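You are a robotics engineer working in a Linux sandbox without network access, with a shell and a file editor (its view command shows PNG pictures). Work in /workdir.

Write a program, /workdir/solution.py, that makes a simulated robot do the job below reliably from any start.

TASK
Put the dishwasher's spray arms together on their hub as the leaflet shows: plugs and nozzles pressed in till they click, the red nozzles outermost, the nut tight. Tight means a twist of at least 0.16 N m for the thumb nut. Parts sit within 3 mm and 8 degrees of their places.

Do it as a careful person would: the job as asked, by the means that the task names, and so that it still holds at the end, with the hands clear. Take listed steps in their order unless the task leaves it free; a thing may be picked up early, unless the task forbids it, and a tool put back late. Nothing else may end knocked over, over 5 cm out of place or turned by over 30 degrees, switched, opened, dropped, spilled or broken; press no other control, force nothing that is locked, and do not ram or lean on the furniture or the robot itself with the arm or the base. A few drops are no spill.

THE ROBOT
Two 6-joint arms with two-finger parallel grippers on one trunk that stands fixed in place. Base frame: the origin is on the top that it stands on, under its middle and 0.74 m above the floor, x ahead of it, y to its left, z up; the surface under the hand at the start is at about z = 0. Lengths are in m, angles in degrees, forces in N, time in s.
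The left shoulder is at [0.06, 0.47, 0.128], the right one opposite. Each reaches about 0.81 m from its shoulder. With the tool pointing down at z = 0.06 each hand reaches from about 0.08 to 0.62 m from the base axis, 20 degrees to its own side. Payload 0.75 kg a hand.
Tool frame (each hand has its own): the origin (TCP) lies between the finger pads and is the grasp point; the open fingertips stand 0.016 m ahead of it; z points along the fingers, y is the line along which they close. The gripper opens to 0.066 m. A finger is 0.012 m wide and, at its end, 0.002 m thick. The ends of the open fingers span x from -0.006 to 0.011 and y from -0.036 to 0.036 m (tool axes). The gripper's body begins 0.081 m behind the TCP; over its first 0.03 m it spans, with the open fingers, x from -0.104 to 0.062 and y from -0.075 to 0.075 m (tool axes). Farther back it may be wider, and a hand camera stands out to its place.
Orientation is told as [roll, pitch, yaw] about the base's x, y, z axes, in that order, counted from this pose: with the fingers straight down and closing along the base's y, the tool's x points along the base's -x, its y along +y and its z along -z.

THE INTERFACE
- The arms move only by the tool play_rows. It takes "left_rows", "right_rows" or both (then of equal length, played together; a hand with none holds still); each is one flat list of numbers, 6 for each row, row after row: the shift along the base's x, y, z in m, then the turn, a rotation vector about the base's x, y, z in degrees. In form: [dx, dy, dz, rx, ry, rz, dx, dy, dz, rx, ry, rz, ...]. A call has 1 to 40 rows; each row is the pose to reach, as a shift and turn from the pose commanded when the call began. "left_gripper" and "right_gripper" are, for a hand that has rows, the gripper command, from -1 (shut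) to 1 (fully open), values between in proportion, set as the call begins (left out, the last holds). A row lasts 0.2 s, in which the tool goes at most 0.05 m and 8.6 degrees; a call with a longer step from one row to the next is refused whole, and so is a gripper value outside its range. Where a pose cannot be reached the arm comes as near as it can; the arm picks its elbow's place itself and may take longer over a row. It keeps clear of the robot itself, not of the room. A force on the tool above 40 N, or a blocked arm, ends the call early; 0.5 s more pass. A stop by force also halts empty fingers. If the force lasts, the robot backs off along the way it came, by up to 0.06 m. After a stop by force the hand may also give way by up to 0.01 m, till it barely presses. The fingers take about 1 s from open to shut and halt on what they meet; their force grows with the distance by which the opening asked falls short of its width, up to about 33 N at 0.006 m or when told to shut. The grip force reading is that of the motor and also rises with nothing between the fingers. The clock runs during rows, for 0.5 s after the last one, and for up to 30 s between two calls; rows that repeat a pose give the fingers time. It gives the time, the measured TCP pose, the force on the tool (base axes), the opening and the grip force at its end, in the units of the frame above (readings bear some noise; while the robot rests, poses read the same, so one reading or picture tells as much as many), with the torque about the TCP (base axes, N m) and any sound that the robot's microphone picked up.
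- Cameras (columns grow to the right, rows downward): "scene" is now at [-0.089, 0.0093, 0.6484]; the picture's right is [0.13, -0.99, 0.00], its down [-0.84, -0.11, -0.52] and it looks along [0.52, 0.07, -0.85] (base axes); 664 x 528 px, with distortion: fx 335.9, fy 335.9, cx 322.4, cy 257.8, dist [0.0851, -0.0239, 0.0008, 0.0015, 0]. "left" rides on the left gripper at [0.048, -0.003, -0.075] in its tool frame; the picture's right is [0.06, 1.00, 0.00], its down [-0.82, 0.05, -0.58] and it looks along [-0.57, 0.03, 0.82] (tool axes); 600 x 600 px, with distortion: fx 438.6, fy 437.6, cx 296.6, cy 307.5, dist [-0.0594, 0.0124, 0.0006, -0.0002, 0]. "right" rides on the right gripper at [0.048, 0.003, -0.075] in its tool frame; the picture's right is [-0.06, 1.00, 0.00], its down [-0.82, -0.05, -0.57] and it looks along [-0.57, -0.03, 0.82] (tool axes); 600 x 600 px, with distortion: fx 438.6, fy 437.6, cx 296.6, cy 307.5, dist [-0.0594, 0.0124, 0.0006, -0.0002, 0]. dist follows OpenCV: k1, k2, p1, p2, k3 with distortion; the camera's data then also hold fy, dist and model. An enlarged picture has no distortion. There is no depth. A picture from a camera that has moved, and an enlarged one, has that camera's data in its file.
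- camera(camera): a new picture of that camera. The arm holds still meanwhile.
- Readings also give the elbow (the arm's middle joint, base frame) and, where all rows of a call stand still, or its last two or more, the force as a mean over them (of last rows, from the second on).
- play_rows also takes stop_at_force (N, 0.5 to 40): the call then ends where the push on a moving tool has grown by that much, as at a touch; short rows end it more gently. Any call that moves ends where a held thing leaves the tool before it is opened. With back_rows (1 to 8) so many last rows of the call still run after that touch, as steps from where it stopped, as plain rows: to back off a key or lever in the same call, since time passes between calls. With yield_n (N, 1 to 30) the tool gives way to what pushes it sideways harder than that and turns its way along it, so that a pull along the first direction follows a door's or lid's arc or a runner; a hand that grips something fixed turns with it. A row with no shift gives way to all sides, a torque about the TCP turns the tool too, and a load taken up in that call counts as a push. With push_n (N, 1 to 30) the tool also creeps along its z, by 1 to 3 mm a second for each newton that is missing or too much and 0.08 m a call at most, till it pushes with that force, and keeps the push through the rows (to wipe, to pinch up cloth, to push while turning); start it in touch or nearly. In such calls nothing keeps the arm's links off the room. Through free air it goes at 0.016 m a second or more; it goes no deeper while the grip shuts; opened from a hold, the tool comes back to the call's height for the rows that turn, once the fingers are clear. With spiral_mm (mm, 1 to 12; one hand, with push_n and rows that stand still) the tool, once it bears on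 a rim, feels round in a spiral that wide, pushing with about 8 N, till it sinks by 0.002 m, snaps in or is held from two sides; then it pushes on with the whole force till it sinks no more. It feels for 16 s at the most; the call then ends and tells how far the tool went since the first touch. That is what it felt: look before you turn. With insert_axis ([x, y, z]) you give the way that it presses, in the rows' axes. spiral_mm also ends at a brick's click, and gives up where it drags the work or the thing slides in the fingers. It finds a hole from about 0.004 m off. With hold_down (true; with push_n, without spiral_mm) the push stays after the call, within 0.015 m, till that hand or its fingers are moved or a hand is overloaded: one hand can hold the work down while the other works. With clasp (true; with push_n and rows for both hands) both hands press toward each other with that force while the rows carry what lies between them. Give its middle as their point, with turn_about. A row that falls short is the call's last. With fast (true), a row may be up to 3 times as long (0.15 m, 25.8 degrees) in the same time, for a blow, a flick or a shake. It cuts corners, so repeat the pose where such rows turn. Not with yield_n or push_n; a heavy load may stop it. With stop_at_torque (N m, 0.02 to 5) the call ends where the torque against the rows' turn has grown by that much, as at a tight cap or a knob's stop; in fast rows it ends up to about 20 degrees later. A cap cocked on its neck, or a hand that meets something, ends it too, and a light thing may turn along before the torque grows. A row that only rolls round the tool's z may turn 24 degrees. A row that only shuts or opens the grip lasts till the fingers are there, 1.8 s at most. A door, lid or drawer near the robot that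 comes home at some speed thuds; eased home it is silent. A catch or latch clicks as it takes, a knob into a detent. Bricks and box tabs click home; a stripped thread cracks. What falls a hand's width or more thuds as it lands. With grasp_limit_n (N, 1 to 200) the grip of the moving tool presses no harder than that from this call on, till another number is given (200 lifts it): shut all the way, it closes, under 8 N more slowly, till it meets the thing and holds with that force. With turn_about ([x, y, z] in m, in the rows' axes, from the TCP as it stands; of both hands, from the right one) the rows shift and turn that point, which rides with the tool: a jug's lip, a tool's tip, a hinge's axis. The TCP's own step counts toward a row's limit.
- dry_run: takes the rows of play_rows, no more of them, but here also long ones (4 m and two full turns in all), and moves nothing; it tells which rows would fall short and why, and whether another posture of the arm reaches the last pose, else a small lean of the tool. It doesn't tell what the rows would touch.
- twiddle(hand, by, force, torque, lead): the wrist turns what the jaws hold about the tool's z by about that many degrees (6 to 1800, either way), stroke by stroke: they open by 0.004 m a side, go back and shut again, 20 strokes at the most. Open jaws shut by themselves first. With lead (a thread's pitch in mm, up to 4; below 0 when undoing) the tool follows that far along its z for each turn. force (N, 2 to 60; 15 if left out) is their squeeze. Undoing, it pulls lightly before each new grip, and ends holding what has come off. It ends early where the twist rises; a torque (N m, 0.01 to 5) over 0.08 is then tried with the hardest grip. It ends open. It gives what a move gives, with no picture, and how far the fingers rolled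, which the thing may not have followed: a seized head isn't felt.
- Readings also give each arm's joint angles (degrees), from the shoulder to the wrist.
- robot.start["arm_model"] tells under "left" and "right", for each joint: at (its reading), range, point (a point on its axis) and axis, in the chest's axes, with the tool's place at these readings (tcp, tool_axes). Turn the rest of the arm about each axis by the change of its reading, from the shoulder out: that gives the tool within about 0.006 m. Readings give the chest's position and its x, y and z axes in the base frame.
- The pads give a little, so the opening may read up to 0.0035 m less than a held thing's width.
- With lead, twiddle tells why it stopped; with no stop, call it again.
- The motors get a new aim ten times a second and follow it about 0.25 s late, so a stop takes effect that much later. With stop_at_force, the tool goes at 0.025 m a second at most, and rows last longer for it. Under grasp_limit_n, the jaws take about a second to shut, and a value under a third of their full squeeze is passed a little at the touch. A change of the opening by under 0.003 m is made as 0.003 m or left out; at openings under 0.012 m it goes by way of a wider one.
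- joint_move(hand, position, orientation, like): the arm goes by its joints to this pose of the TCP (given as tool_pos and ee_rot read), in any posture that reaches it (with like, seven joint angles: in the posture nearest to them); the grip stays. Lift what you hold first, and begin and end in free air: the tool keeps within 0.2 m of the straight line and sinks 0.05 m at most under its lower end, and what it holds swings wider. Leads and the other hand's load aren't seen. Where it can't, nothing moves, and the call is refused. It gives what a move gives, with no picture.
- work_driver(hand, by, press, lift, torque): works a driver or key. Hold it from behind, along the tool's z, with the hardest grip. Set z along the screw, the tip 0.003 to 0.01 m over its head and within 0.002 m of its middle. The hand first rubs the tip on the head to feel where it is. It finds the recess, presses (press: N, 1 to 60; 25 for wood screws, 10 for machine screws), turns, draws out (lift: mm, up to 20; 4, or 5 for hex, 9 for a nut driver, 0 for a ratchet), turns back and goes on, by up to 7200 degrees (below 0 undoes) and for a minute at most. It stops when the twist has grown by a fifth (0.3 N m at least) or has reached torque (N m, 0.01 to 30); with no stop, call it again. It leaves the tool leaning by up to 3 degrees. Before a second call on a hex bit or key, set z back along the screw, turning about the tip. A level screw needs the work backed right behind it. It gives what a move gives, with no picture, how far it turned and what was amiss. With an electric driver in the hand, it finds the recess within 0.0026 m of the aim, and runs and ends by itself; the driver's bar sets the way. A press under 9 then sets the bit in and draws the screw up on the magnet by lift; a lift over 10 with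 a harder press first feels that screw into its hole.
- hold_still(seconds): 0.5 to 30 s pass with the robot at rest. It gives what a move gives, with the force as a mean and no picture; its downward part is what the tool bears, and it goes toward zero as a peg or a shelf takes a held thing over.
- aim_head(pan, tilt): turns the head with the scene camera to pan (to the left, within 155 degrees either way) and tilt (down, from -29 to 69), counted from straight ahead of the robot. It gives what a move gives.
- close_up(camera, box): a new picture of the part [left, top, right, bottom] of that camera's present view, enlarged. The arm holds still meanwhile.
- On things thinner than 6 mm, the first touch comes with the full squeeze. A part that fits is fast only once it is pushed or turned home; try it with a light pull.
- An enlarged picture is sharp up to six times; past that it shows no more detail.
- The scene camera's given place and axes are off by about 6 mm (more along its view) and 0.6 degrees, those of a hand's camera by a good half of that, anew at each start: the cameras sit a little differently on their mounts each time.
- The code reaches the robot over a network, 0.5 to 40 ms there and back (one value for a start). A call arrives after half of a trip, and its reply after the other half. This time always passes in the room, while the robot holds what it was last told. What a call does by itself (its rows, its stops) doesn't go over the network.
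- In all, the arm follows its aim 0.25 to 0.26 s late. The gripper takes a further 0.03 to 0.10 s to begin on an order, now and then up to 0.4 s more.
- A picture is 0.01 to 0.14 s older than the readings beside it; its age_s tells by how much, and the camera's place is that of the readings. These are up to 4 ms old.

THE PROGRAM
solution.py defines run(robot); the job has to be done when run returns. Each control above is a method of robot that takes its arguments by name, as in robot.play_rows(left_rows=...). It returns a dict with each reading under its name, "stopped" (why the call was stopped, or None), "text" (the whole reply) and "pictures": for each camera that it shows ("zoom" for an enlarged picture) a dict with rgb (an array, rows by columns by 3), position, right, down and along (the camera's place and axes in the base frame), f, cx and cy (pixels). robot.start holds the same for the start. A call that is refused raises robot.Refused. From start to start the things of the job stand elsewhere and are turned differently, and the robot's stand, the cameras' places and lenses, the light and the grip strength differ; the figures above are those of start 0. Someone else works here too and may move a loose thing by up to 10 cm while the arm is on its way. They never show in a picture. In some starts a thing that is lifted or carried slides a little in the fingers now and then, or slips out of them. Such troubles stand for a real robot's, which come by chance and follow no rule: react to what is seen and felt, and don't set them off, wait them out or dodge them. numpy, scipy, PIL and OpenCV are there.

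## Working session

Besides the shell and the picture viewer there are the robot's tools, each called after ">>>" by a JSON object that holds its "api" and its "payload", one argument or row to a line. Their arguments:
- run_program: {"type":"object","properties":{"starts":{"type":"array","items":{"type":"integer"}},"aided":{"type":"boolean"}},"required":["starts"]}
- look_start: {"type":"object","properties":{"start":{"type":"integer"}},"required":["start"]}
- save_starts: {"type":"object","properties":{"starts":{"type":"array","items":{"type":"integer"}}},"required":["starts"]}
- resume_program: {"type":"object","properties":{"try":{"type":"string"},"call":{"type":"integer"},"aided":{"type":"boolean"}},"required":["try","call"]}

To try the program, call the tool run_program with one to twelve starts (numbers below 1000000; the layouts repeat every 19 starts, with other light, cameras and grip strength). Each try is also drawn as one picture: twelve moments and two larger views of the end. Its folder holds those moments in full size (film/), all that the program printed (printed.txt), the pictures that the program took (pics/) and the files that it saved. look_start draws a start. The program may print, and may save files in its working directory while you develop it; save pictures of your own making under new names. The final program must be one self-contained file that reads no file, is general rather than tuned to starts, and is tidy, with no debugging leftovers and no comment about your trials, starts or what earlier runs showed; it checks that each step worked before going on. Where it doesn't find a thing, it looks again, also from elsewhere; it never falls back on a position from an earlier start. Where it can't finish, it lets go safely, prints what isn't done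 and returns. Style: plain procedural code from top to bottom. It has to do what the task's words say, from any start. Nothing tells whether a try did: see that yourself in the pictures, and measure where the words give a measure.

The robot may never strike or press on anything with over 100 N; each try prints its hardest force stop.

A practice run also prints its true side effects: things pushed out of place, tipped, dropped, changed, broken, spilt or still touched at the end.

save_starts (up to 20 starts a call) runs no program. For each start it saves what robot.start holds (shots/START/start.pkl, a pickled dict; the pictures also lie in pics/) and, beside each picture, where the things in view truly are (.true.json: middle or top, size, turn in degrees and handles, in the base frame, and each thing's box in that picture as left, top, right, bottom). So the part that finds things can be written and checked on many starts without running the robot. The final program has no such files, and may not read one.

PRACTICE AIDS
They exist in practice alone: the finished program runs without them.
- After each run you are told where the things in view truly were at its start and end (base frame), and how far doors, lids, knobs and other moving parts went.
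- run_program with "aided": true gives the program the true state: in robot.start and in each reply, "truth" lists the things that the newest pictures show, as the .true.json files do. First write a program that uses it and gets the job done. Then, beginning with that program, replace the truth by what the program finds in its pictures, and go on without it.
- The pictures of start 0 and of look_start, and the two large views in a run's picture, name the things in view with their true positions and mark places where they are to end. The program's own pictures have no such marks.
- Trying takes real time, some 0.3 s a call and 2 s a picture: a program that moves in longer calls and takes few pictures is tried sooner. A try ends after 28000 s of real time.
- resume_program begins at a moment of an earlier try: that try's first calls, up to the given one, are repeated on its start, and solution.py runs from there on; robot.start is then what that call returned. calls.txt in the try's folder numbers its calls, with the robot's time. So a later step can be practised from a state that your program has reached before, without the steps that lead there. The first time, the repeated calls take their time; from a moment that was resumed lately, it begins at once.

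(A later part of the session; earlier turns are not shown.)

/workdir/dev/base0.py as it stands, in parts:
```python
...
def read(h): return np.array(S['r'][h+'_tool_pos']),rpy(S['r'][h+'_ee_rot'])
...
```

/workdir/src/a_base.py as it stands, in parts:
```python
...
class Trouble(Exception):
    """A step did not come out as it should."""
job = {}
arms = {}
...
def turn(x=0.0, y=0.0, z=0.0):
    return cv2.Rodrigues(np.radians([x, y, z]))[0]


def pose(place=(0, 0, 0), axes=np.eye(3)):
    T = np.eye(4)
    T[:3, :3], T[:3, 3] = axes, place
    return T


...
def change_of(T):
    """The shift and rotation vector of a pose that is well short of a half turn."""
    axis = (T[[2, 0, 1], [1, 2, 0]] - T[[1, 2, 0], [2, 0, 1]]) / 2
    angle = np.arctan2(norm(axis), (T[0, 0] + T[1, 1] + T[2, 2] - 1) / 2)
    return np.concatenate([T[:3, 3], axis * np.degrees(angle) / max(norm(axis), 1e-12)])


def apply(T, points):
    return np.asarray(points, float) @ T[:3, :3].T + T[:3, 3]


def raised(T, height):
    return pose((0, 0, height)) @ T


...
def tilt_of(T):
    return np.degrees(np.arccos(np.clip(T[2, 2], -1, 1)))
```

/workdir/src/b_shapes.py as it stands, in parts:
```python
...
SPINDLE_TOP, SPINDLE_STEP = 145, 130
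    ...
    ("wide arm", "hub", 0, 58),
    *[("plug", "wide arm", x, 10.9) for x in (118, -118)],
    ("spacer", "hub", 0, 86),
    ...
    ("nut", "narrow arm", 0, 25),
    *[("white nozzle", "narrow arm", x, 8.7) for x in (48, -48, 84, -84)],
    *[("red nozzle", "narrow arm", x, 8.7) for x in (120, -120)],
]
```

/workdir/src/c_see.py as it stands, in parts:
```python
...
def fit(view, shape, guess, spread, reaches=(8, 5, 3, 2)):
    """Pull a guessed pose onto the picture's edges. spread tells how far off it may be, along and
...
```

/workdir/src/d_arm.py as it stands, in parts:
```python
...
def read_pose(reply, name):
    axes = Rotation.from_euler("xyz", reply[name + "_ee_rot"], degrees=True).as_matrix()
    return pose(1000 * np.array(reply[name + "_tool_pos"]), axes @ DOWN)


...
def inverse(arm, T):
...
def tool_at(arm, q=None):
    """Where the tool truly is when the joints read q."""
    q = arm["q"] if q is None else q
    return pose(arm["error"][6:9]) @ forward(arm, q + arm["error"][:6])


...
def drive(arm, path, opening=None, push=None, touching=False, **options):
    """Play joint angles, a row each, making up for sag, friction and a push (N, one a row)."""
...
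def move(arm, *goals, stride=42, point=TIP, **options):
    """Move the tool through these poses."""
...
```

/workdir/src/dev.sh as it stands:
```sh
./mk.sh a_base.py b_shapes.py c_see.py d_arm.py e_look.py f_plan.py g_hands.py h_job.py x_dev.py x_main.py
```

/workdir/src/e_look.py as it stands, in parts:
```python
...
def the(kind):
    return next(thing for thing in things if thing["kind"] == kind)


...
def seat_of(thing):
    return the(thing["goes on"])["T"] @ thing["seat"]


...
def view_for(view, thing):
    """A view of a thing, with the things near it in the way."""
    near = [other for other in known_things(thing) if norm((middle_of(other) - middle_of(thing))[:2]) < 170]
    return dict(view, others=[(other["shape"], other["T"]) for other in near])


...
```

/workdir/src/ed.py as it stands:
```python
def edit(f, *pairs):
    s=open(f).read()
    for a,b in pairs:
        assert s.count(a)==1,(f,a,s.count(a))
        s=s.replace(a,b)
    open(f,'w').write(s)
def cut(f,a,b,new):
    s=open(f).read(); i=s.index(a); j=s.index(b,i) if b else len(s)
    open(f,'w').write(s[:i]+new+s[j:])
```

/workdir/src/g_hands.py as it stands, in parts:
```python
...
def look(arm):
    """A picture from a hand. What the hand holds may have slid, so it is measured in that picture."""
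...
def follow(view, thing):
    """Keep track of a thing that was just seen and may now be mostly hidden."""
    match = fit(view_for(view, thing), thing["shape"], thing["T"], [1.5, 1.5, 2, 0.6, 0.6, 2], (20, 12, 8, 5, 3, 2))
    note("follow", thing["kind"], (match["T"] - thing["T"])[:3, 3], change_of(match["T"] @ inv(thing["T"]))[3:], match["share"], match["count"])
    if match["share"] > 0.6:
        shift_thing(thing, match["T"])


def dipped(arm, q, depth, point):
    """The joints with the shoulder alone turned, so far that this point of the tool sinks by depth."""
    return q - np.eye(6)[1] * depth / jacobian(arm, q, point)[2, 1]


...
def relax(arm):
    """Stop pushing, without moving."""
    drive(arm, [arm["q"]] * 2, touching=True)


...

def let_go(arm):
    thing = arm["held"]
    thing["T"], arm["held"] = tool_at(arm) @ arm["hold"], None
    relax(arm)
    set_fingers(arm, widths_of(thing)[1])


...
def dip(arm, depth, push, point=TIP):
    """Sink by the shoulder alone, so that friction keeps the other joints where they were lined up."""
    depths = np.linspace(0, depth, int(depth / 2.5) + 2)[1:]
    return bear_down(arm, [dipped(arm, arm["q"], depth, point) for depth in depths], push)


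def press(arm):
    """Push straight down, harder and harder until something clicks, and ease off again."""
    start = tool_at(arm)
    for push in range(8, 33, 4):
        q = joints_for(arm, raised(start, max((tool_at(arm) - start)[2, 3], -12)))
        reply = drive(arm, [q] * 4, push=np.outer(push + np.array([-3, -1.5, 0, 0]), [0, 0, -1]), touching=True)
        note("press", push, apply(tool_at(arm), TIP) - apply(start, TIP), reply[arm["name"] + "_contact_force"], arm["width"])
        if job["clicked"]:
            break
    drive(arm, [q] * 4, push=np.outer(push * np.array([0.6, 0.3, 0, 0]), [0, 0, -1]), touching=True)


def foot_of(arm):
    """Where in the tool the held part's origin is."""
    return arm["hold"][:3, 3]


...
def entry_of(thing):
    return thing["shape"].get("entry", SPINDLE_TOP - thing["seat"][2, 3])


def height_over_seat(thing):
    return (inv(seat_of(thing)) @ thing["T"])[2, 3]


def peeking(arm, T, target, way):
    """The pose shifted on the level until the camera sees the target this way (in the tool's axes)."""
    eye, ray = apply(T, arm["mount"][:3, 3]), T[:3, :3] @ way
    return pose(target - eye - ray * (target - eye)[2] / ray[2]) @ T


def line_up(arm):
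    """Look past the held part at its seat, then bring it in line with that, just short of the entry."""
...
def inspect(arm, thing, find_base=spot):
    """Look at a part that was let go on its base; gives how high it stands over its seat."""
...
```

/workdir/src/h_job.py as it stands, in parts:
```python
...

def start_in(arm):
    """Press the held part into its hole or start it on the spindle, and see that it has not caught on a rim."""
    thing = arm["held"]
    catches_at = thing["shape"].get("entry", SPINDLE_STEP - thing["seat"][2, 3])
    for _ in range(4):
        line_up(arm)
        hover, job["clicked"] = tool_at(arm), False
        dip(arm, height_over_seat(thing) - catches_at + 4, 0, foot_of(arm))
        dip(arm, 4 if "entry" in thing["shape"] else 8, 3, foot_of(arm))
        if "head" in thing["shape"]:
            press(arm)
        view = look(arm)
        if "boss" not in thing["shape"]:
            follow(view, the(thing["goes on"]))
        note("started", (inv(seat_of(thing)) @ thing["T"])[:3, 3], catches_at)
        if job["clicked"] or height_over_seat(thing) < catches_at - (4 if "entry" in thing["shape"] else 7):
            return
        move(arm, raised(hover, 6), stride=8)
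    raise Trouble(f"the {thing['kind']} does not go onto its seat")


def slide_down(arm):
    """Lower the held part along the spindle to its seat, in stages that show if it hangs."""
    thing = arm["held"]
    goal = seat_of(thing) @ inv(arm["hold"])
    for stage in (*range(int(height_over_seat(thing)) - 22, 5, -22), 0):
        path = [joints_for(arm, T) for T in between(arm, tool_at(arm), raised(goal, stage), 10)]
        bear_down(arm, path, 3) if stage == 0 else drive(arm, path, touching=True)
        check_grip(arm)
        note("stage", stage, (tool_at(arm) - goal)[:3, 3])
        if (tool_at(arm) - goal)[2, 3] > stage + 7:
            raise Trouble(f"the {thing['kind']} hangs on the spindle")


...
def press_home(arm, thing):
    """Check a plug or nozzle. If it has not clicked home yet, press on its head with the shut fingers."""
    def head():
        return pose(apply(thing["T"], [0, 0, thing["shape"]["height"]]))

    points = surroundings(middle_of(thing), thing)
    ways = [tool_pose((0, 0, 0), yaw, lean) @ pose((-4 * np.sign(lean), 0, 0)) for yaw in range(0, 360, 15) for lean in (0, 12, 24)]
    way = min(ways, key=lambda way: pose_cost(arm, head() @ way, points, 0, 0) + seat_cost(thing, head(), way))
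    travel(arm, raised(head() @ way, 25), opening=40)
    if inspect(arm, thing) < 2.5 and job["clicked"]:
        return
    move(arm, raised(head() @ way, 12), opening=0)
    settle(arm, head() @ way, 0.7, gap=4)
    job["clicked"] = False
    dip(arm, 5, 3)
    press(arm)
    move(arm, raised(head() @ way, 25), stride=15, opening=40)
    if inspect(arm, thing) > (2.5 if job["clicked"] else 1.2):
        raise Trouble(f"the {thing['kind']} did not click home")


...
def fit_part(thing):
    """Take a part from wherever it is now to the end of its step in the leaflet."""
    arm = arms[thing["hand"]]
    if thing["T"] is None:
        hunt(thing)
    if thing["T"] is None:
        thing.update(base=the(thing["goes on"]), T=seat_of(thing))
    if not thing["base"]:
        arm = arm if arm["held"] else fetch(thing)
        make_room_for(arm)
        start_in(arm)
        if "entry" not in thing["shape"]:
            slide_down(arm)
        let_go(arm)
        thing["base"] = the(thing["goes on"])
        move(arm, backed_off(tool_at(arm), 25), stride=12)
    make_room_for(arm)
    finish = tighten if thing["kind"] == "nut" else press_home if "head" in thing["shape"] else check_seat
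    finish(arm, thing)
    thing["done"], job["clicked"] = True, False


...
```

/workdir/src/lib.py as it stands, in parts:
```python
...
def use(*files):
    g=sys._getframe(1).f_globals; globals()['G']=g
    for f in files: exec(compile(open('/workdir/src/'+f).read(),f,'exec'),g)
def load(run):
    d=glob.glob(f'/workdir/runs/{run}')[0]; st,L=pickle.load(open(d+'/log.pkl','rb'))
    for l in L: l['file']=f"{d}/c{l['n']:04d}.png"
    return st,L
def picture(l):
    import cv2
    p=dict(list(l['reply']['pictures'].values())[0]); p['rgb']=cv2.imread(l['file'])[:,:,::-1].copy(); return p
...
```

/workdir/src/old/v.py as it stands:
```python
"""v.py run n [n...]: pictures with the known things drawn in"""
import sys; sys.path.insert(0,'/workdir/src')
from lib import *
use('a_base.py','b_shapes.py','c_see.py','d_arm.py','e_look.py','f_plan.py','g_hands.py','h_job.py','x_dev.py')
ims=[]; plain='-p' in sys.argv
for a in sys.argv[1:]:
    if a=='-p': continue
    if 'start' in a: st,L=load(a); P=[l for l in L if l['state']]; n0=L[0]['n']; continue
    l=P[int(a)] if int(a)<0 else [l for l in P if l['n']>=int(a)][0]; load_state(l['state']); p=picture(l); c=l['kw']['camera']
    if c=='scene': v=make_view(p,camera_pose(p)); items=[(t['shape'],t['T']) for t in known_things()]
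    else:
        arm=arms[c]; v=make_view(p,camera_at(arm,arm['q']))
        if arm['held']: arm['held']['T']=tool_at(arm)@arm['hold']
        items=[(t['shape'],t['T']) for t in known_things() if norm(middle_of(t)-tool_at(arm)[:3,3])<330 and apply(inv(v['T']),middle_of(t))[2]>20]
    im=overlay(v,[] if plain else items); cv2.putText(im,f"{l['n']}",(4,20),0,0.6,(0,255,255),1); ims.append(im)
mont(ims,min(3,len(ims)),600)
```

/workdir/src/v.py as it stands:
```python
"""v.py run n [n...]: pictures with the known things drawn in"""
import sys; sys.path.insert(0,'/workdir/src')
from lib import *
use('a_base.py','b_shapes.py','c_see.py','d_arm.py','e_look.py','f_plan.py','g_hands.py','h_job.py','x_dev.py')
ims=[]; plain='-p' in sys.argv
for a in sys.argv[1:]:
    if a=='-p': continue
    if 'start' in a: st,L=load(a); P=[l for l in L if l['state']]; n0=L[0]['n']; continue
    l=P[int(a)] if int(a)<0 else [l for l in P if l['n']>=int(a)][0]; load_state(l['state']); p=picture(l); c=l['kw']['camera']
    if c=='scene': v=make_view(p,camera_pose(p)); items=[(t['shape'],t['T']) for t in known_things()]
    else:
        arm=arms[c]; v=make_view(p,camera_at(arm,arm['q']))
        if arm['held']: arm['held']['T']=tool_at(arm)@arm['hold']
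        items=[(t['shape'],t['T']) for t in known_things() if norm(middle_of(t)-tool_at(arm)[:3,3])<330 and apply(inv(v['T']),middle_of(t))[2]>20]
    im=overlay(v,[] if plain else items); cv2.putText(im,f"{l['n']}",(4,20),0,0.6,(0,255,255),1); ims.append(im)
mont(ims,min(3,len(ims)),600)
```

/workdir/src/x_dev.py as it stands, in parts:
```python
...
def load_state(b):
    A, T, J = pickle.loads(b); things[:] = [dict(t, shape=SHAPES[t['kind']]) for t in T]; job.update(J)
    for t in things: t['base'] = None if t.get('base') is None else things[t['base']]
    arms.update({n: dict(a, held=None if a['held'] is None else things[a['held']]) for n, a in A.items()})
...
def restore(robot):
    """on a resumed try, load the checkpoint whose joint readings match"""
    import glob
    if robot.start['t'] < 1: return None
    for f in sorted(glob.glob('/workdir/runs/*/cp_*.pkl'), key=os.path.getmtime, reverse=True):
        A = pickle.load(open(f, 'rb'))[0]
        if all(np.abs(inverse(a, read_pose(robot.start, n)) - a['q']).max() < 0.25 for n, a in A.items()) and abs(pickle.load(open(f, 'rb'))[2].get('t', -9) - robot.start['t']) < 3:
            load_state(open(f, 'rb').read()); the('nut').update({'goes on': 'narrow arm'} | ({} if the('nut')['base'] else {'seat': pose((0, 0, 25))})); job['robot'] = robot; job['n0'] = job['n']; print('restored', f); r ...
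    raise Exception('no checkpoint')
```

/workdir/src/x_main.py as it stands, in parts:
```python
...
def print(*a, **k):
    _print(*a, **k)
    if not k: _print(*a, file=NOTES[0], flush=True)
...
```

View /tmp/a.png

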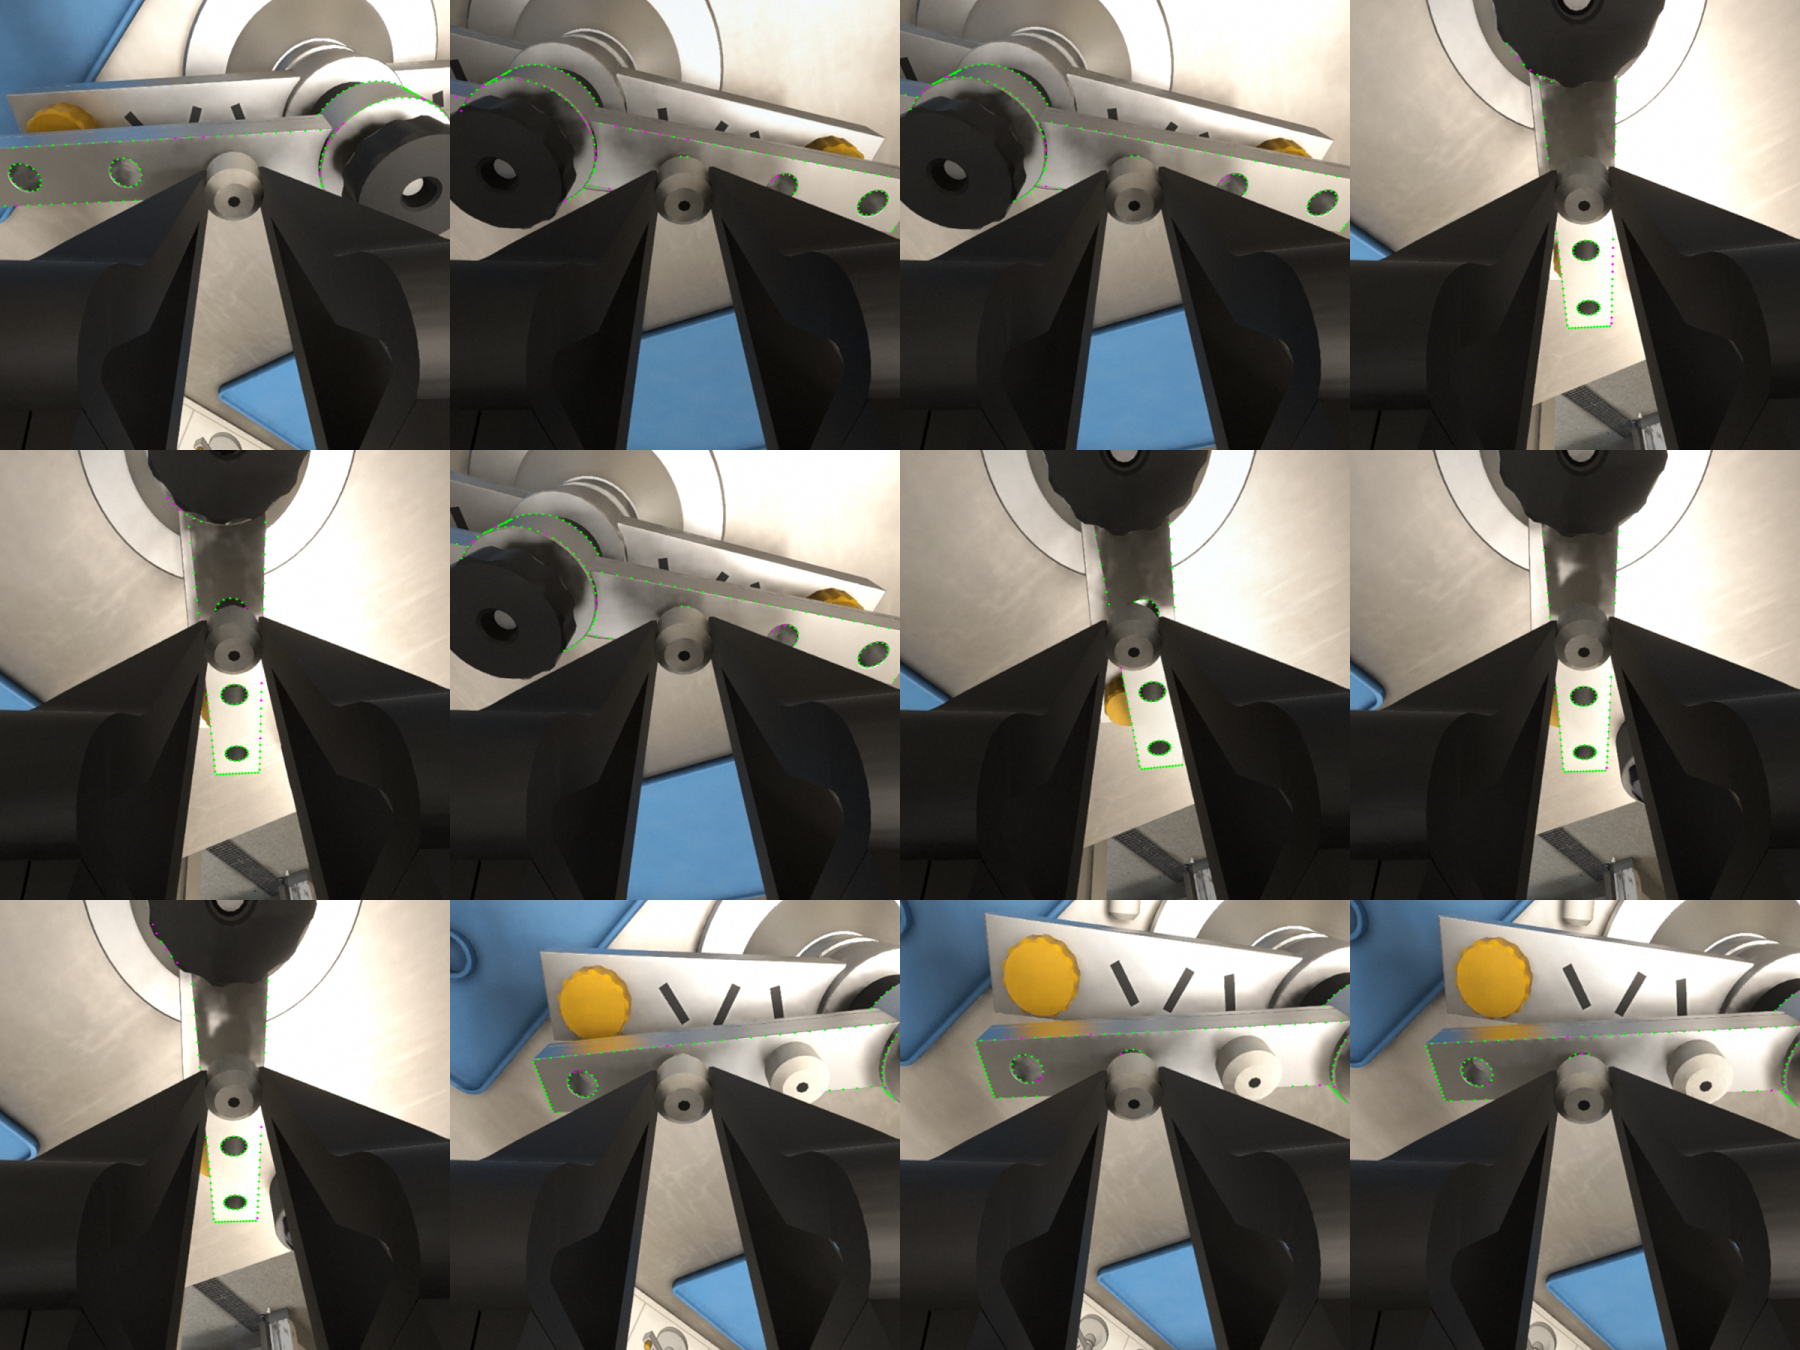

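```bash
cd /workdir; cat > src/t20.py <<'E'
import sys; sys.path.insert(0,'/workdir/src')
from lib import *
use('a_base.py','b_shapes.py','c_see.py','d_arm.py','e_look.py','f_plan.py','g_hands.py','h_job.py','x_dev.py')
import re
note=lambda *a:None
for run_ in sys.argv[1:]:
  st,L=load(run_); byn={l['n']:l for l in L}
  ns=[int(m.group(1)) for m in re.finditer(r'\[(\d+)\] started',open(glob.glob(f'/workdir/runs/{run_}')[0]+'/notes.txt').read())]
  for n in ns:
    prev=[p for p in L if p['n']<n and p['state']][-1]
    load_state(prev['state']); arm=arms['right']; thing=arm['held']
    if not thing or 'nozzle' not in thing['kind']: continue
    class R:
        def camera(s,camera): return {'pictures':{camera:picture(prev)}}
    job['robot']=R(); v=look(arm); bar=the('narrow arm'); follow(v,bar); S=seat_of(thing); S=pose(S[:3,3],bar['T'][:3,:3])
    q0=arm['q']; f=foot_of(arm); out=[apply(inv(S)@tool_at(arm,q0),f)]
    h=out[0][2]-11.1; out.append(apply(inv(S)@tool_at(arm,dipped(arm,q0,h,f)),f))
    qs=[inverse(arm,read_pose(byn[k]['reply'],'right')) for k in (prev['n']+1,prev['n']+2)]
    print(n,int(thing['seat'][0,3]),'hover',out[0],'pred',out[1][:2],*[apply(inv(S)@tool_at(arm,q),f) for q in qs],'dq',qs[0]-q0,qs[1]-qs[0])
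E
python3 src/t20.py 024_start13 025_start13
```

```text
185 48 hover [-0.12 -0.79 14.27] pred [-0.13 -0.74] [ 0.48 -0.42  7.86] [ 0.39 -0.23  6.59] dq [ 0.07  1.03 -0.36  0.02  0.34 -0.03] [ 0.    0.32 -0.25 -0.02  0.23  0.01]
221 -47 hover [-0.73 -0.2  13.7 ] pred [-0.7  -0.14] [-0.18 -0.11  9.04] [-0.16  0.25  6.77] dq [ 0.06  0.57 -0.02 -0.    0.05  0.06] [ 0.01  0.37 -0.16 -0.    0.09  0.01]
238 -47 hover [ 0.61 -0.43 14.59] pred [ 0.57 -0.43] [0.11 0.23 9.03] [0.07 0.66 6.16] dq [ 0.01  0.69 -0.03 -0.1  -0.15  0.02] [ 0.01  0.58 -0.38  0.    0.3   0.01]
250 -47 hover [ 0.64  0.15 13.3 ] pred [0.63 0.18] [0.13 0.41 9.52] [0.24 0.57 6.63] dq [-0.    0.47 -0.02 -0.1  -0.06  0.  ] [ 0.01  0.35 -0.    0.02 -0.03  0.  ]
262 -47 hover [-1.34 -0.23 12.71] pred [-1.35 -0.22] [-1.48 -0.04  8.73] [-1.49  0.55  8.34] dq [ 0.05  0.53 -0.08 -0.13  0.03  0.04] [ 0.02  0.13 -0.14  0.    0.01  0.02]
281 -47 hover [ 0.47  0.24 13.3 ] pred [0.44 0.23] [-0.03  0.16  8.05] [0.   0.33 5.97] dq [-0.05  0.71 -0.12 -0.    0.11  0.05] [ 0.01  0.42 -0.28 -0.    0.25  0.02]
294 -47 hover [-0.55 -0.8  14.83] pred [-0.55 -0.76] [-0.05 -0.65  9.45] [-0.01 -0.1   9.16] dq [ 0.09  0.6   0.07 -0.06 -0.07 -0.01] [ 0.01  0.03 -0.    0.03 -0.13  0.01]
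314 -47 hover [ 0.45 -0.39 14.39] pred [ 0.44 -0.36] [0.31 0.94 9.32] [0.31 1.44 7.33] dq [ 0.08  0.6   0.02 -0.15 -0.34  0.  ] [-0.03  0.24 -0.    0.08 -0.12 -0.03]
328 -47 hover [ 0.39  0.48 13.3 ] pred [0.39 0.49] [0.4  0.88 9.41] [0.37 1.74 6.92] dq [ 0.05  0.48 -0.02 -0.08 -0.07  0.06] [ 0.02  0.31 -0.02 -0.02 -0.19  0.03]
363 83 hover [-0.38  0.1  13.8 ] pred [-0.4   0.14] [-0.26  0.57  8.55] [-0.21  1.35  7.28] dq [ 0.04  0.7  -0.1  -0.05  0.01  0.04] [ 0.04  0.37 -0.35 -0.08  0.18 -0.05]
436 83 hover [-0.55  0.29 14.01] pred [-0.56  0.33] [-0.02  0.42  8.74] [0.05 1.01 4.89] dq [ 0.06  0.65 -0.03  0.01 -0.01 -0.04] [ 0.04  0.73 -0.44 -0.09  0.33 -0.05]
482 83 hover [-0.18  0.06 13.45] pred [-0.2   0.09] [ 0.4  -0.35  9.08] [ 0.53 -0.25  6.4 ] dq [0.03 0.51 0.02 0.11 0.06 0.03] [-0.    0.24  0.13  0.04 -0.17 -0.01]
491 83 hover [ 0.26  0.36 12.64] pred [0.25 0.37] [0.27 0.1  7.39] [0.43 0.49 4.24] dq [-0.    0.64 -0.02  0.03  0.09 -0.  ] [ 0.05  0.7  -0.52 -0.09  0.45  0.06]
502 83 hover [ 0.8   0.6  12.13] pred [0.8  0.61] [0.89 0.88 7.77] [0.72 0.94 4.5 ] dq [ 0.    0.58 -0.1   0.01  0.03 -0.01] [ 0.04  0.35  0.06 -0.13 -0.07  0.03]
513 83 hover [-0.44 -0.6  12.81] pred [-0.45 -0.59] [ 0.05 -0.57  9.04] [ 0.04 -0.21  6.66] dq [ 0.06  0.45 -0.   -0.01 -0.04  0.05] [ 0.02  0.31 -0.05 -0.05 -0.05  0.01]
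23 48 hover [-0.2  -0.52 14.11] pred [-0.22 -0.46] [ 0.73 -0.55  8.37] [ 0.73 -0.51  6.29] dq [ 0.1   0.75 -0.06  0.03  0.12  0.1 ] [ 0.02  0.3  -0.06 -0.03  0.07 -0.08]
54 -48 hover [ 0.19 -0.62 13.21] pred [ 0.16 -0.62] [-0.19 -0.53  7.96] [-0.16  0.1   5.98] dq [-0.01  0.65 -0.03 -0.06 -0.01 -0.  ] [ 0.    0.36 -0.2   0.05  0.06  0.01]
143 84 hover [-0.34 -0.28 13.8 ] pred [-0.34 -0.27] [0.05 0.18 8.46] [ 0.29 -0.34  5.3 ] dq [ 0.01  0.72 -0.1   0.07 -0.01 -0.07] [ 0.03  0.28  0.2  -0.   -0.08  0.03]
```

```bash
cd /workdir; python3 src/v.py 024_start13 393 400 439 446 423 472
```

```text
(no output)
```

View /tmp/a.png

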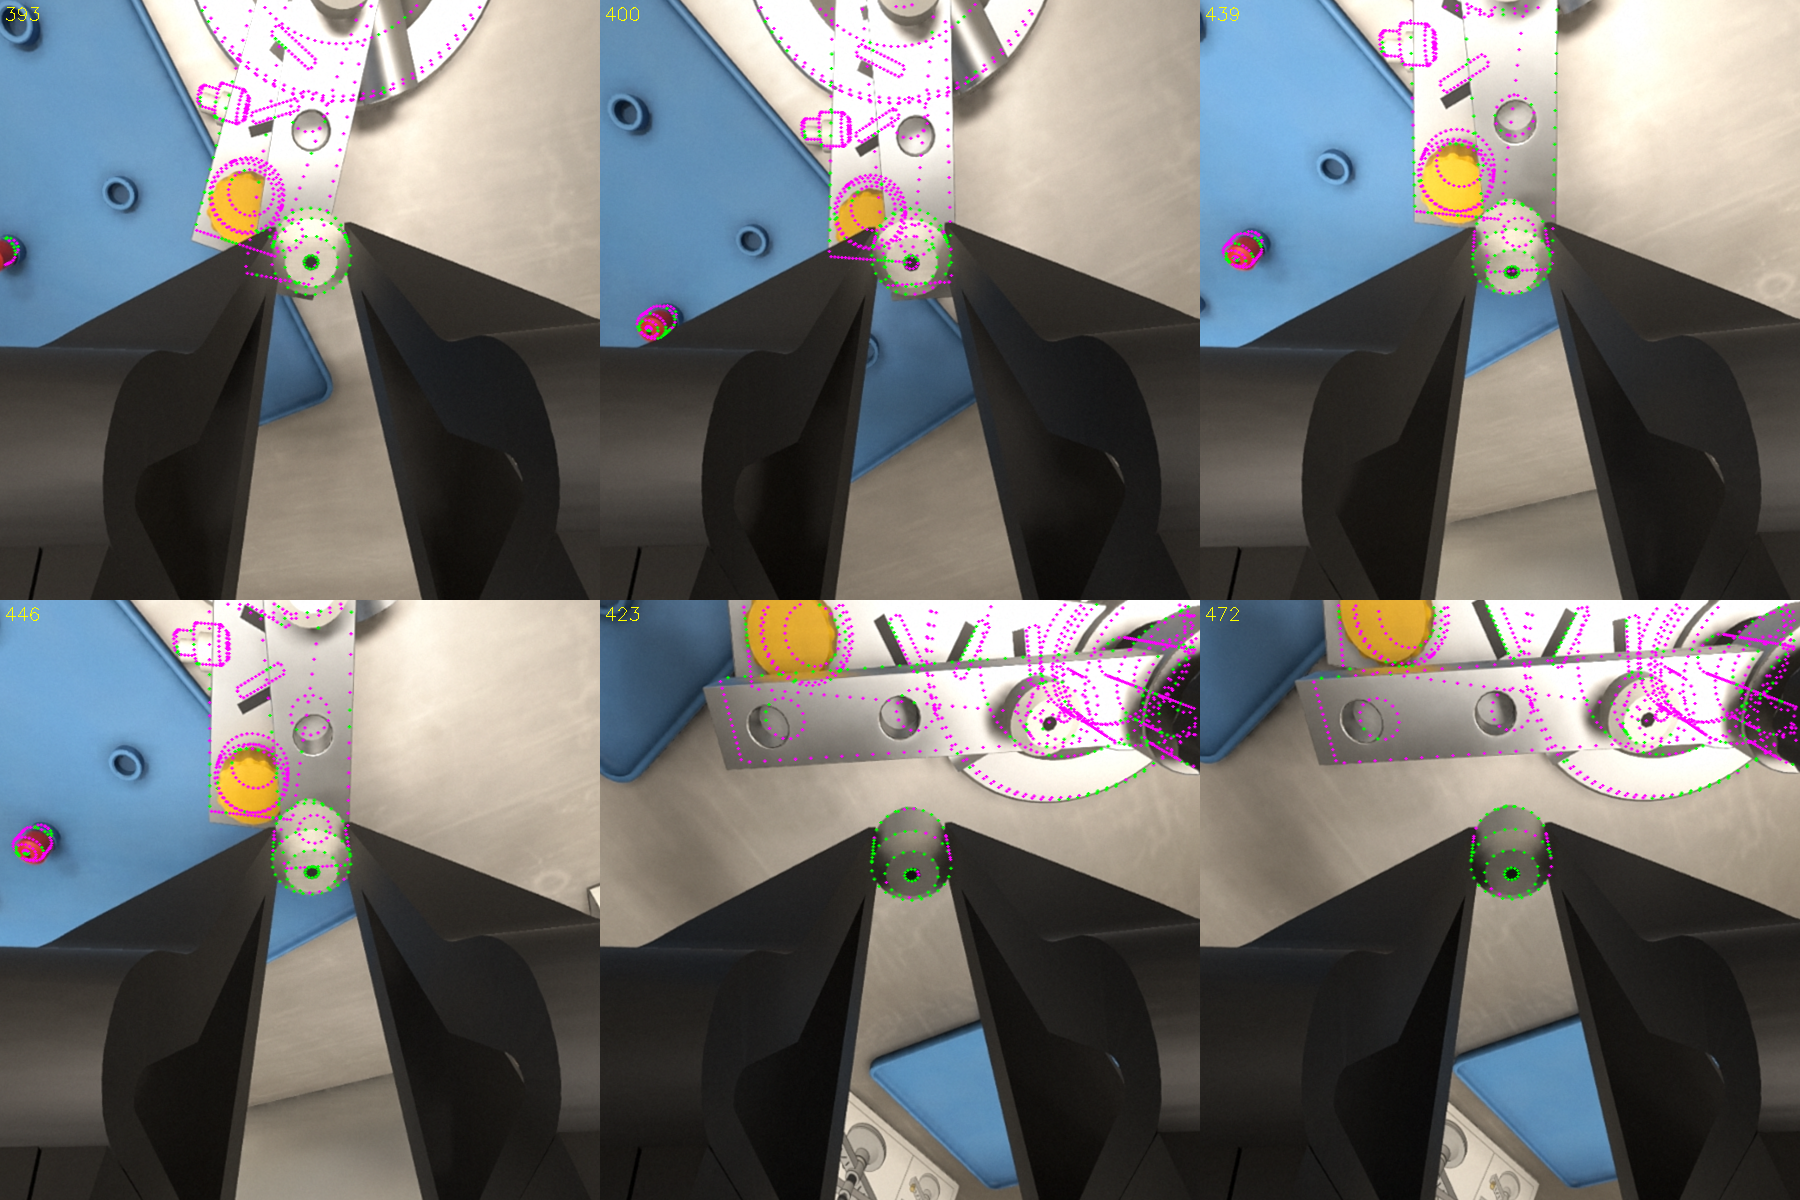

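```bash
cd /workdir/src; python3 - <<'E'
from ed import *
edit('b_shapes.py',('("plug", "wide arm", x, 10.9)','("plug", "wide arm", x, 11.5)'),
 ('("white nozzle", "narrow arm", x, 8.7)','("white nozzle", "narrow arm", x, 9.8)'),
 ('("red nozzle", "narrow arm", x, 8.7)','("red nozzle", "narrow arm", x, 9.8)'))
edit('g_hands.py',
('''def let_go(arm):
    thing = arm["held"]
    thing["T"], arm["held"] = tool_at(arm) @ arm["hold"], None
    relax(arm)
''','''def let_go(arm, push=0):
    """Open the fingers, after pressing what they hold home with up to this force."""
    thing = arm["held"]
    thing["T"], arm["held"] = tool_at(arm) @ arm["hold"], None
    if push:
        press(arm, push)
    relax(arm)
'''),
('''def press(arm):
    """Push straight down, harder and harder until something clicks, and ease off again."""
    start = tool_at(arm)
    for push in range(8, 33, 4):
''','''def press(arm, most):
    """Push straight down, harder and harder until something clicks, and ease off again."""
    start, job["clicked"] = tool_at(arm), False
    for push in range(8, most + 1, 4):
'''),
('''        if job["clicked"]:
            break
    drive(arm, [q] * 4, push=np.outer(push *''','''        if job["clicked"] or norm(reply[arm["name"] + "_contact_force"]) > 0.85 * most:
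            break
    drive(arm, [q] * 4, push=np.outer(push *'''),
('''def peeking(arm''','''def rocking(thing):
    """How far a spray arm sinks at a part's seat as it rocks on the spindle under a push."""
    return 0.05 * abs(thing["seat"][0, 3])


def in_hole(view, thing):
    """Whether the stem of the held plug or nozzle is in its hole, seen while its push rocks the spray arm."""
    base, side = the(thing["goes on"]), np.sign(thing["seat"][0, 3])
    view, edge = view_for(view, base), pose((16 * side, 0, 0))
    rocked = [edge @ pose(axes=turn(y=rock * side, z=spin)) @ inv(edge) for spin in (0, 3, -3) for rock in (3, 0)]
    matches = [fit(view, base["shape"], base["T"] @ T, [1.5, 1.5, 2, 1, 1.5, 2], (20, 12, 8, 5, 3, 2)) for T in rocked]
    best = max(matches, key=lambda match: match["share"])
    foot = (inv(best["T"] @ thing["seat"]) @ thing["T"])[:3, 3]
    note("in hole", thing["kind"], int(thing["seat"][0, 3]), thing["seat"][:3, :3] @ foot, change_of(inv(base["T"]) @ best["T"]), best["share"], best["count"])
    return best["share"] > 0.6 and norm(foot[:2]) < 1.5 and foot[2] < entry_of(thing) - 1.2


def peeking(arm'''))
cut('h_job.py','def start_in(arm):','def slide_down','''def start_in(arm):
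    """Start the held part in its hole or on the spindle, and see that it has not caught on a rim."""
    thing = arm["held"]
    catches_at = thing["shape"].get("entry", SPINDLE_STEP - thing["seat"][2, 3])
    for _ in range(7):
        line_up(arm)
        hover, job["clicked"] = tool_at(arm), False
        dip(arm, height_over_seat(thing) - catches_at + rocking(thing) + 4, 0, foot_of(arm))
        dip(arm, 4 if "entry" in thing["shape"] else 8, 3, foot_of(arm))
        if job["clicked"]:
            return
        view = look(arm)
        if "head" in thing["shape"]:
            if in_hole(view, thing):
                return
        else:
            if "boss" not in thing["shape"]:
                follow(view, the(thing["goes on"]))
            note("started", (inv(seat_of(thing)) @ thing["T"])[:3, 3], catches_at)
            if height_over_seat(thing) < catches_at - (4 if "entry" in thing["shape"] else 7):
                return
        move(arm, raised(hover, 6), stride=8)
    raise Trouble(f"the {thing['kind']} does not go onto its seat")


''')
edit('h_job.py',
('''    if inspect(arm, thing) < 2.5 and job["clicked"]:''','''    if inspect(arm, thing) < 2.8 and job["clicked"]:'''),
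('''    job["clicked"] = False
    dip(arm, 5, 3)
    press(arm)
''','''    dip(arm, 4 + rocking(thing), 3)
    press(arm, 36)
'''),
('''    if inspect(arm, thing) > (2.5 if job["clicked"] else 1.2):''','''    if inspect(arm, thing) > (2.8 if job["clicked"] else 1.8):'''),
('''        let_go(arm)
        thing["base"] = the(thing["goes on"])
''','''        thing["base"] = the(thing["goes on"])
        pressing = "head" in thing["shape"] and not job["clicked"] and tilt_of(tool_at(arm)) > 160
        let_go(arm, 28 * pressing)
'''))
edit('x_dev.py',('''the('nut').update({'goes on': 'narrow arm'} | ({} if the('nut')['base'] else {'seat': pose((0, 0, 25))})); ''',''))
E
sh dev.sh; cat mk.sh
```

```text
#!/bin/bash
cd /workdir/src; cat "$@" > ../solution.py; python3 -m py_compile ../solution.py
```

>>> {"api": "run_program", "payload": {
  "starts": [0,1,2,3,4,5,6,7,8,9,10,11],
  "aided": true
}}

```text
start 0: the program ran to its end; ended at 1350 s after 814 calls; force stops 0; side effects: none; picture: runs/026_start0/film.png
truly, at the start (base frame, m): spray arm hub middle [0.319, 0.113, 0.073], turned -174.0 degrees; bearing ring middle [0.259, 0.286, 0.01], turned -92.0 degrees; wide wash arm middle [0.335, 0.447, 0.019], turned -2.0 degrees; spacer bush middle [0.398, 0.28, 0.015], turned 166.0 degrees; narrow rinse arm middle [0.332, 0.362, 0.016], turned -2.0 degrees; flush plug middle [0.438, -0.138, 0.017], turned -84.0 degrees; flush plug middle [0.446, -0.218, 0.017], turned -84.0 degrees; white nozzle middle [0.254, -0.157, 0.018], turned -84.0 degrees; white nozzle middle [0.262, -0.237, 0.018], turned -84.0 degrees; white nozzle middle [0.36, -0.307, 0.018], turned -84.0 degrees; white nozzle middle [0.344, -0.148, 0.018], turned -84.0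 degrees; red nozzle middle [0.261, -0.369, 0.014], turned -179.0 degrees; red nozzle middle [0.352, -0.228, 0.018], turned -84.0 degrees; thumb nut middle [0.455, -0.297, 0.015], turned -84.0 degrees; nozzle tray middle [0.362, -0.231, 0.007], turned -84.0 degrees; spray arm tray middle [0.332, 0.372, 0.006], turned -92.0 degrees
truly, at the end (base frame, m): spray arm hub middle [0.25, 0.001, 0.073], turned -175.0 degrees; bearing ring middle [0.25, 0.001, 0.055], turned -96.0 degrees; wide wash arm middle [0.25, 0.001, 0.073], turned -17.0 degrees; spacer bush middle [0.25, 0.001, 0.097], turned 134.0 degrees; narrow rinse arm middle [0.25, 0.001, 0.118], turned -16.0 degrees; flush plug middle [0.363, -0.033, 0.082], turned -50.0 degrees; flush plug middle [0.137, 0.035, 0.082], turned -98.0 degrees; white nozzle middle [0.33, -0.022, 0.129], turned -70.0 degrees; white nozzle middle [0.203, 0.015, 0.13], turned -52.0 degrees; white nozzle middle [0.169, 0.024, 0.129], turned -24.0 degrees; white nozzle middle [0.296, -0.012, 0.129], turned -84.0 degrees; red nozzle middle [0.261, -0.367, 0.014], turned 91.0 degrees; red nozzle middle [0.379, -0.185, 0.018], turned -80.0 degrees; thumb nut middle [0.25, 0.001, 0.141], turned -36.0 degrees; blue t-shirt middle [0.478, -0.507, 0.049], its own corners (two of the hem, then the upper outer ends) [[0.596, -0.51, 0.007], [0.453, -0.521, 0.006], [0.593, -0.442, 0.006], [0.551, -0.571, 0.006]], the middle of its top edge [0.341, -0.484, 0.009], 12% lying open; spray arm tray middle [0.332, 0.372, 0.006], turned -92.0 degrees
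Trying again, as the left arm did not get to where it was sent.
Trying again, as the wide arm is not where it was.
Trying again, as the wide arm is not where it was.
Trying again, as the wide arm is not where it was.
Trying again, as the spacer hangs on the spindle.
Trying again, as the hub is not where it was.
Trying again, as the spacer hangs on the spindle.
Trying again, as the narrow arm is not where it was.
Trying again, as the narrow arm is not where it was.
Trying again, as the narrow arm is not where it was.
Trying again, as the narrow arm is not where it was.
Trying again, as the narrow arm is not where it was.
Trying again, as the narrow arm is not where it was.
Trying again, as the narrow arm is not where it was.
Trying again, as the narrow arm is not where it was.
Giving up: the tries are used up.
Not fitted: red nozzle, red nozzle
calls 814 sim 1349.6 real 2381

start 1: the program ran to its end; ended at 1248 s after 754 calls; force stops 0; side effects: none; picture: runs/026_start1/film.png
truly, at the start (base frame, m): spray arm hub middle [0.335, 0.046, 0.073], turned 170.0 degrees; bearing ring middle [0.285, 0.231, 0.01], turned -90.0 degrees; wide wash arm middle [0.355, 0.394, 0.019], turned 0.0 degrees; spacer bush middle [0.414, 0.234, 0.015], turned 28.0 degrees; narrow rinse arm middle [0.355, 0.309, 0.016], turned 0.0 degrees; flush plug middle [0.452, -0.208, 0.017], turned -93.0 degrees; flush plug middle [0.448, -0.288, 0.017], turned -93.0 degrees; white nozzle middle [0.267, -0.198, 0.018], turned -93.0 degrees; white nozzle middle [0.263, -0.278, 0.018], turned -93.0 degrees; white nozzle middle [0.349, -0.362, 0.018], turned -93.0 degrees; white nozzle middle [0.357, -0.203, 0.018], turned -93.0 degrees; red nozzle middle [0.272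, -0.41, 0.014], turned -112.0 degrees; red nozzle middle [0.353, -0.282, 0.018], turned -93.0 degrees; thumb nut middle [0.444, -0.367, 0.015], turned -93.0 degrees; nozzle tray middle [0.363, -0.288, 0.007], turned -93.0 degrees; spray arm tray middle [0.355, 0.319, 0.006], turned -90.0 degrees
truly, at the end (base frame, m): spray arm hub middle [0.275, -0.029, 0.073], turned 172.0 degrees; wide wash arm middle [0.275, -0.029, 0.073], turned -30.0 degrees; narrow rinse arm middle [0.275, -0.029, 0.118], turned -29.0 degrees; flush plug middle [0.377, -0.089, 0.082], turned -62.0 degrees; flush plug middle [0.174, 0.031, 0.082], turned -63.0 degrees; white nozzle middle [0.317, -0.052, 0.129], turned -77.0 degrees; white nozzle middle [0.233, -0.005, 0.13], turned -80.0 degrees; white nozzle middle [0.348, -0.07, 0.129], turned -45.0 degrees; white nozzle middle [0.202, 0.012, 0.129], turned -90.0 degrees; red nozzle middle [0.38, -0.087, 0.129], turned -88.0 degrees; red nozzle middle [0.398, 0.052, 0.009], turned -7.0 degrees; thumb nut middle [0.275, -0.029, 0.141], turned -26.0 degrees; blue t-shirt middle [0.478, -0.557, 0.049], its own corners (two of the hem, then the upper outer ends) [[0.596, -0.56, 0.007], [0.453, -0.571, 0.006], [0.593, -0.492, 0.006], [0.551, -0.621, 0.006]], the middle of its top edge [0.341, -0.534, 0.009], 12% lying open; laundry basket middle [0.475, -0.554, 0.04], turned -90.0 degrees; spray arm tray middle [0.355, 0.319, 0.006], turned -90.0 degrees; nozzle tray middle [0.363, -0.288, 0.007], turned -93.0 degrees
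Trying again, as the left arm did not get to where it was sent.
Trying again, as the narrow arm is not where it was.
Trying again, as the narrow arm is not where it was.
Trying again, as the red nozzle is not where it was.
Trying again, as the red nozzle is not where it was.
Trying again, as the red nozzle is not where it was.
Trying again, as the red nozzle is not where it was.
Trying again, as the red nozzle is not where it was.
Trying again, as the red nozzle is not where it was.
Trying again, as the red nozzle is not where it was.
Trying again, as the red nozzle is not where it was.
Giving up: the tries are used up.
Not fitted: red nozzle
calls 754 sim 1248.1 real 2196

start 2: the program ran to its end; ended at 894 s after 544 calls; force stops 0; side effects: none; picture: runs/026_start2/film.png
truly, at the start (base frame, m): spray arm hub middle [0.351, 0.028, 0.073], turned -102.0 degrees; bearing ring middle [0.285, 0.231, 0.01], turned -90.0 degrees; wide wash arm middle [0.355, 0.394, 0.019], turned 0.0 degrees; spacer bush middle [0.377, 0.204, 0.015], turned 93.0 degrees; narrow rinse arm middle [0.355, 0.309, 0.016], turned 0.0 degrees; flush plug middle [0.438, -0.199, 0.017], turned -90.0 degrees; flush plug middle [0.438, -0.279, 0.017], turned -90.0 degrees; white nozzle middle [0.253, -0.2, 0.018], turned -90.0 degrees; white nozzle middle [0.253, -0.28, 0.018], turned -90.0 degrees; white nozzle middle [0.344, -0.36, 0.018], turned -90.0 degrees; white nozzle middle [0.343, -0.2, 0.018], turned -90.0 degrees; red nozzle middle [0.249, -0.408, 0.014], turned -105.0 degrees; red nozzle middle [0.343, -0.28, 0.018], turned -90.0 degrees; thumb nut middle [0.439, -0.359, 0.015], turned -90.0 degrees; nozzle tray middle [0.354, -0.285, 0.007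], turned -90.0 degrees; spray arm tray middle [0.355, 0.319, 0.006], turned -90.0 degrees
truly, at the end (base frame, m): spray arm hub middle [0.259, -0.03, 0.073], turned -99.0 degrees; bearing ring middle [0.259, -0.031, 0.055], turned -44.0 degrees; wide wash arm middle [0.259, -0.03, 0.073], turned -29.0 degrees; spacer bush middle [0.259, -0.03, 0.097], turned 94.0 degrees; narrow rinse arm middle [0.259, -0.03, 0.118], turned -31.0 degrees; flush plug middle [0.363, -0.087, 0.082], turned -72.0 degrees; flush plug middle [0.156, 0.027, 0.082], turned -59.0 degrees; white nozzle middle [0.3, -0.055, 0.129], turned -89.0 degrees; white nozzle middle [0.331, -0.074, 0.129], turned -152.0 degrees; white nozzle middle [0.219, -0.005, 0.129], turned -120.0 degrees; white nozzle middle [0.188, 0.014, 0.129], turned -30.0 degrees; red nozzle middle [0.157, 0.032, 0.129], turned -105.0 degrees; red nozzle middle [0.362, -0.093, 0.129], turned -62.0 degrees; thumb nut middle [0.259, -0.03, 0.141], turned -126.0 degrees; blue t-shirt middle [0.478, -0.556, 0.049], its own corners (two of the hem, then the upper outer ends) [[0.596, -0.56, 0.007], [0.453, -0.571, 0.006], [0.594, -0.492, 0.006], [0.552, -0.62, 0.006]], the middle of its top edge [0.341, -0.534, 0.009], 12% lying open; laundry basket middle [0.475, -0.554, 0.04], turned -90.0 degrees
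The spray arms are put together.
calls 544 sim 894.5 real 1621

start 3: the program ran to its end; ended at 1489 s after 903 calls; force stops 0; side effects: none; picture: runs/026_start3/film.png
truly, at the start (base frame, m): spray arm hub middle [0.392, 0.0, 0.073], turned -109.0 degrees; bearing ring middle [0.275, 0.242, 0.01], turned -91.0 degrees; wide wash arm middle [0.349, 0.403, 0.019], turned -1.0 degrees; spacer bush middle [0.427, 0.146, 0.01], turned 84.0 degrees; narrow rinse arm middle [0.347, 0.318, 0.016], turned -1.0 degrees; flush plug middle [0.482, -0.198, 0.017], turned -90.0 degrees; flush plug middle [0.482, -0.278, 0.017], turned -90.0 degrees; white nozzle middle [0.297, -0.197, 0.018], turned -90.0 degrees; white nozzle middle [0.297, -0.277, 0.018], turned -90.0 degrees; white nozzle middle [0.386, -0.358, 0.018], turned -90.0 degrees; white nozzle middle [0.387, -0.198, 0.018], turned -90.0 degrees; red nozzle middle [0.272, -0.38, 0.014], turned -61.0 degrees; red nozzle middle [0.387, -0.278, 0.018], turned -90.0 degrees; thumb nut middle [0.481, -0.358, 0.015], turned -90.0 degrees; nozzle tray middle [0.397, -0.283, 0.007], turned -90.0 degrees; spray arm tray middle [0.347, 0.328, 0.006], turned -91.0 degrees
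truly, at the end (base frame, m): spray arm hub middle [0.237, -0.021, 0.073], turned -123.0 degrees; bearing ring middle [0.237, -0.021, 0.055], turned -51.0 degrees; wide wash arm middle [0.238, -0.021, 0.073], turned -29.0 degrees; spacer bush middle [0.237, -0.021, 0.097], turned 55.0 degrees; narrow rinse arm middle [0.238, -0.021, 0.118], turned -34.0 degrees; flush plug middle [0.34, -0.079, 0.082], turned -60.0 degrees; flush plug middle [0.135, 0.036, 0.082], turned -75.0 degrees; white nozzle middle [0.307, -0.068, 0.129], turned -35.0 degrees; white nozzle middle [0.278, -0.048, 0.129], turned -80.0 degrees; white nozzle middle [0.198, 0.006, 0.129], turned -46.0 degrees; white nozzle middle [0.168, 0.026, 0.129], turned -64.0 degrees; red nozzle middle [0.271, -0.38, 0.014], turned -151.0 degrees; red nozzle middle [0.433, -0.314, 0.018], turned -93.0 degrees; thumb nut middle [0.237, -0.021, 0.141], turned -27.0 degrees; blue t-shirt middle [0.478, -0.557, 0.049], its own corners (two of the hem, then the upper outer ends) [[0.596, -0.56, 0.007], [0.453, -0.571, 0.006], [0.593, -0.492, 0.006], [0.551, -0.621, 0.006]], the middle of its top edge [0.341, -0.534, 0.009], 12% lying open; laundry basket middle [0.475, -0.554, 0.04], turned -90.0 degrees
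  [33] STOP stopped in row 13 (right hand): the held thing left the tool; the commanded pose is now the measured one
Trying again, as the right arm was stopped: stopped in row 13 (right hand): the held thing left the tool; the commanded pose is now the measured one.
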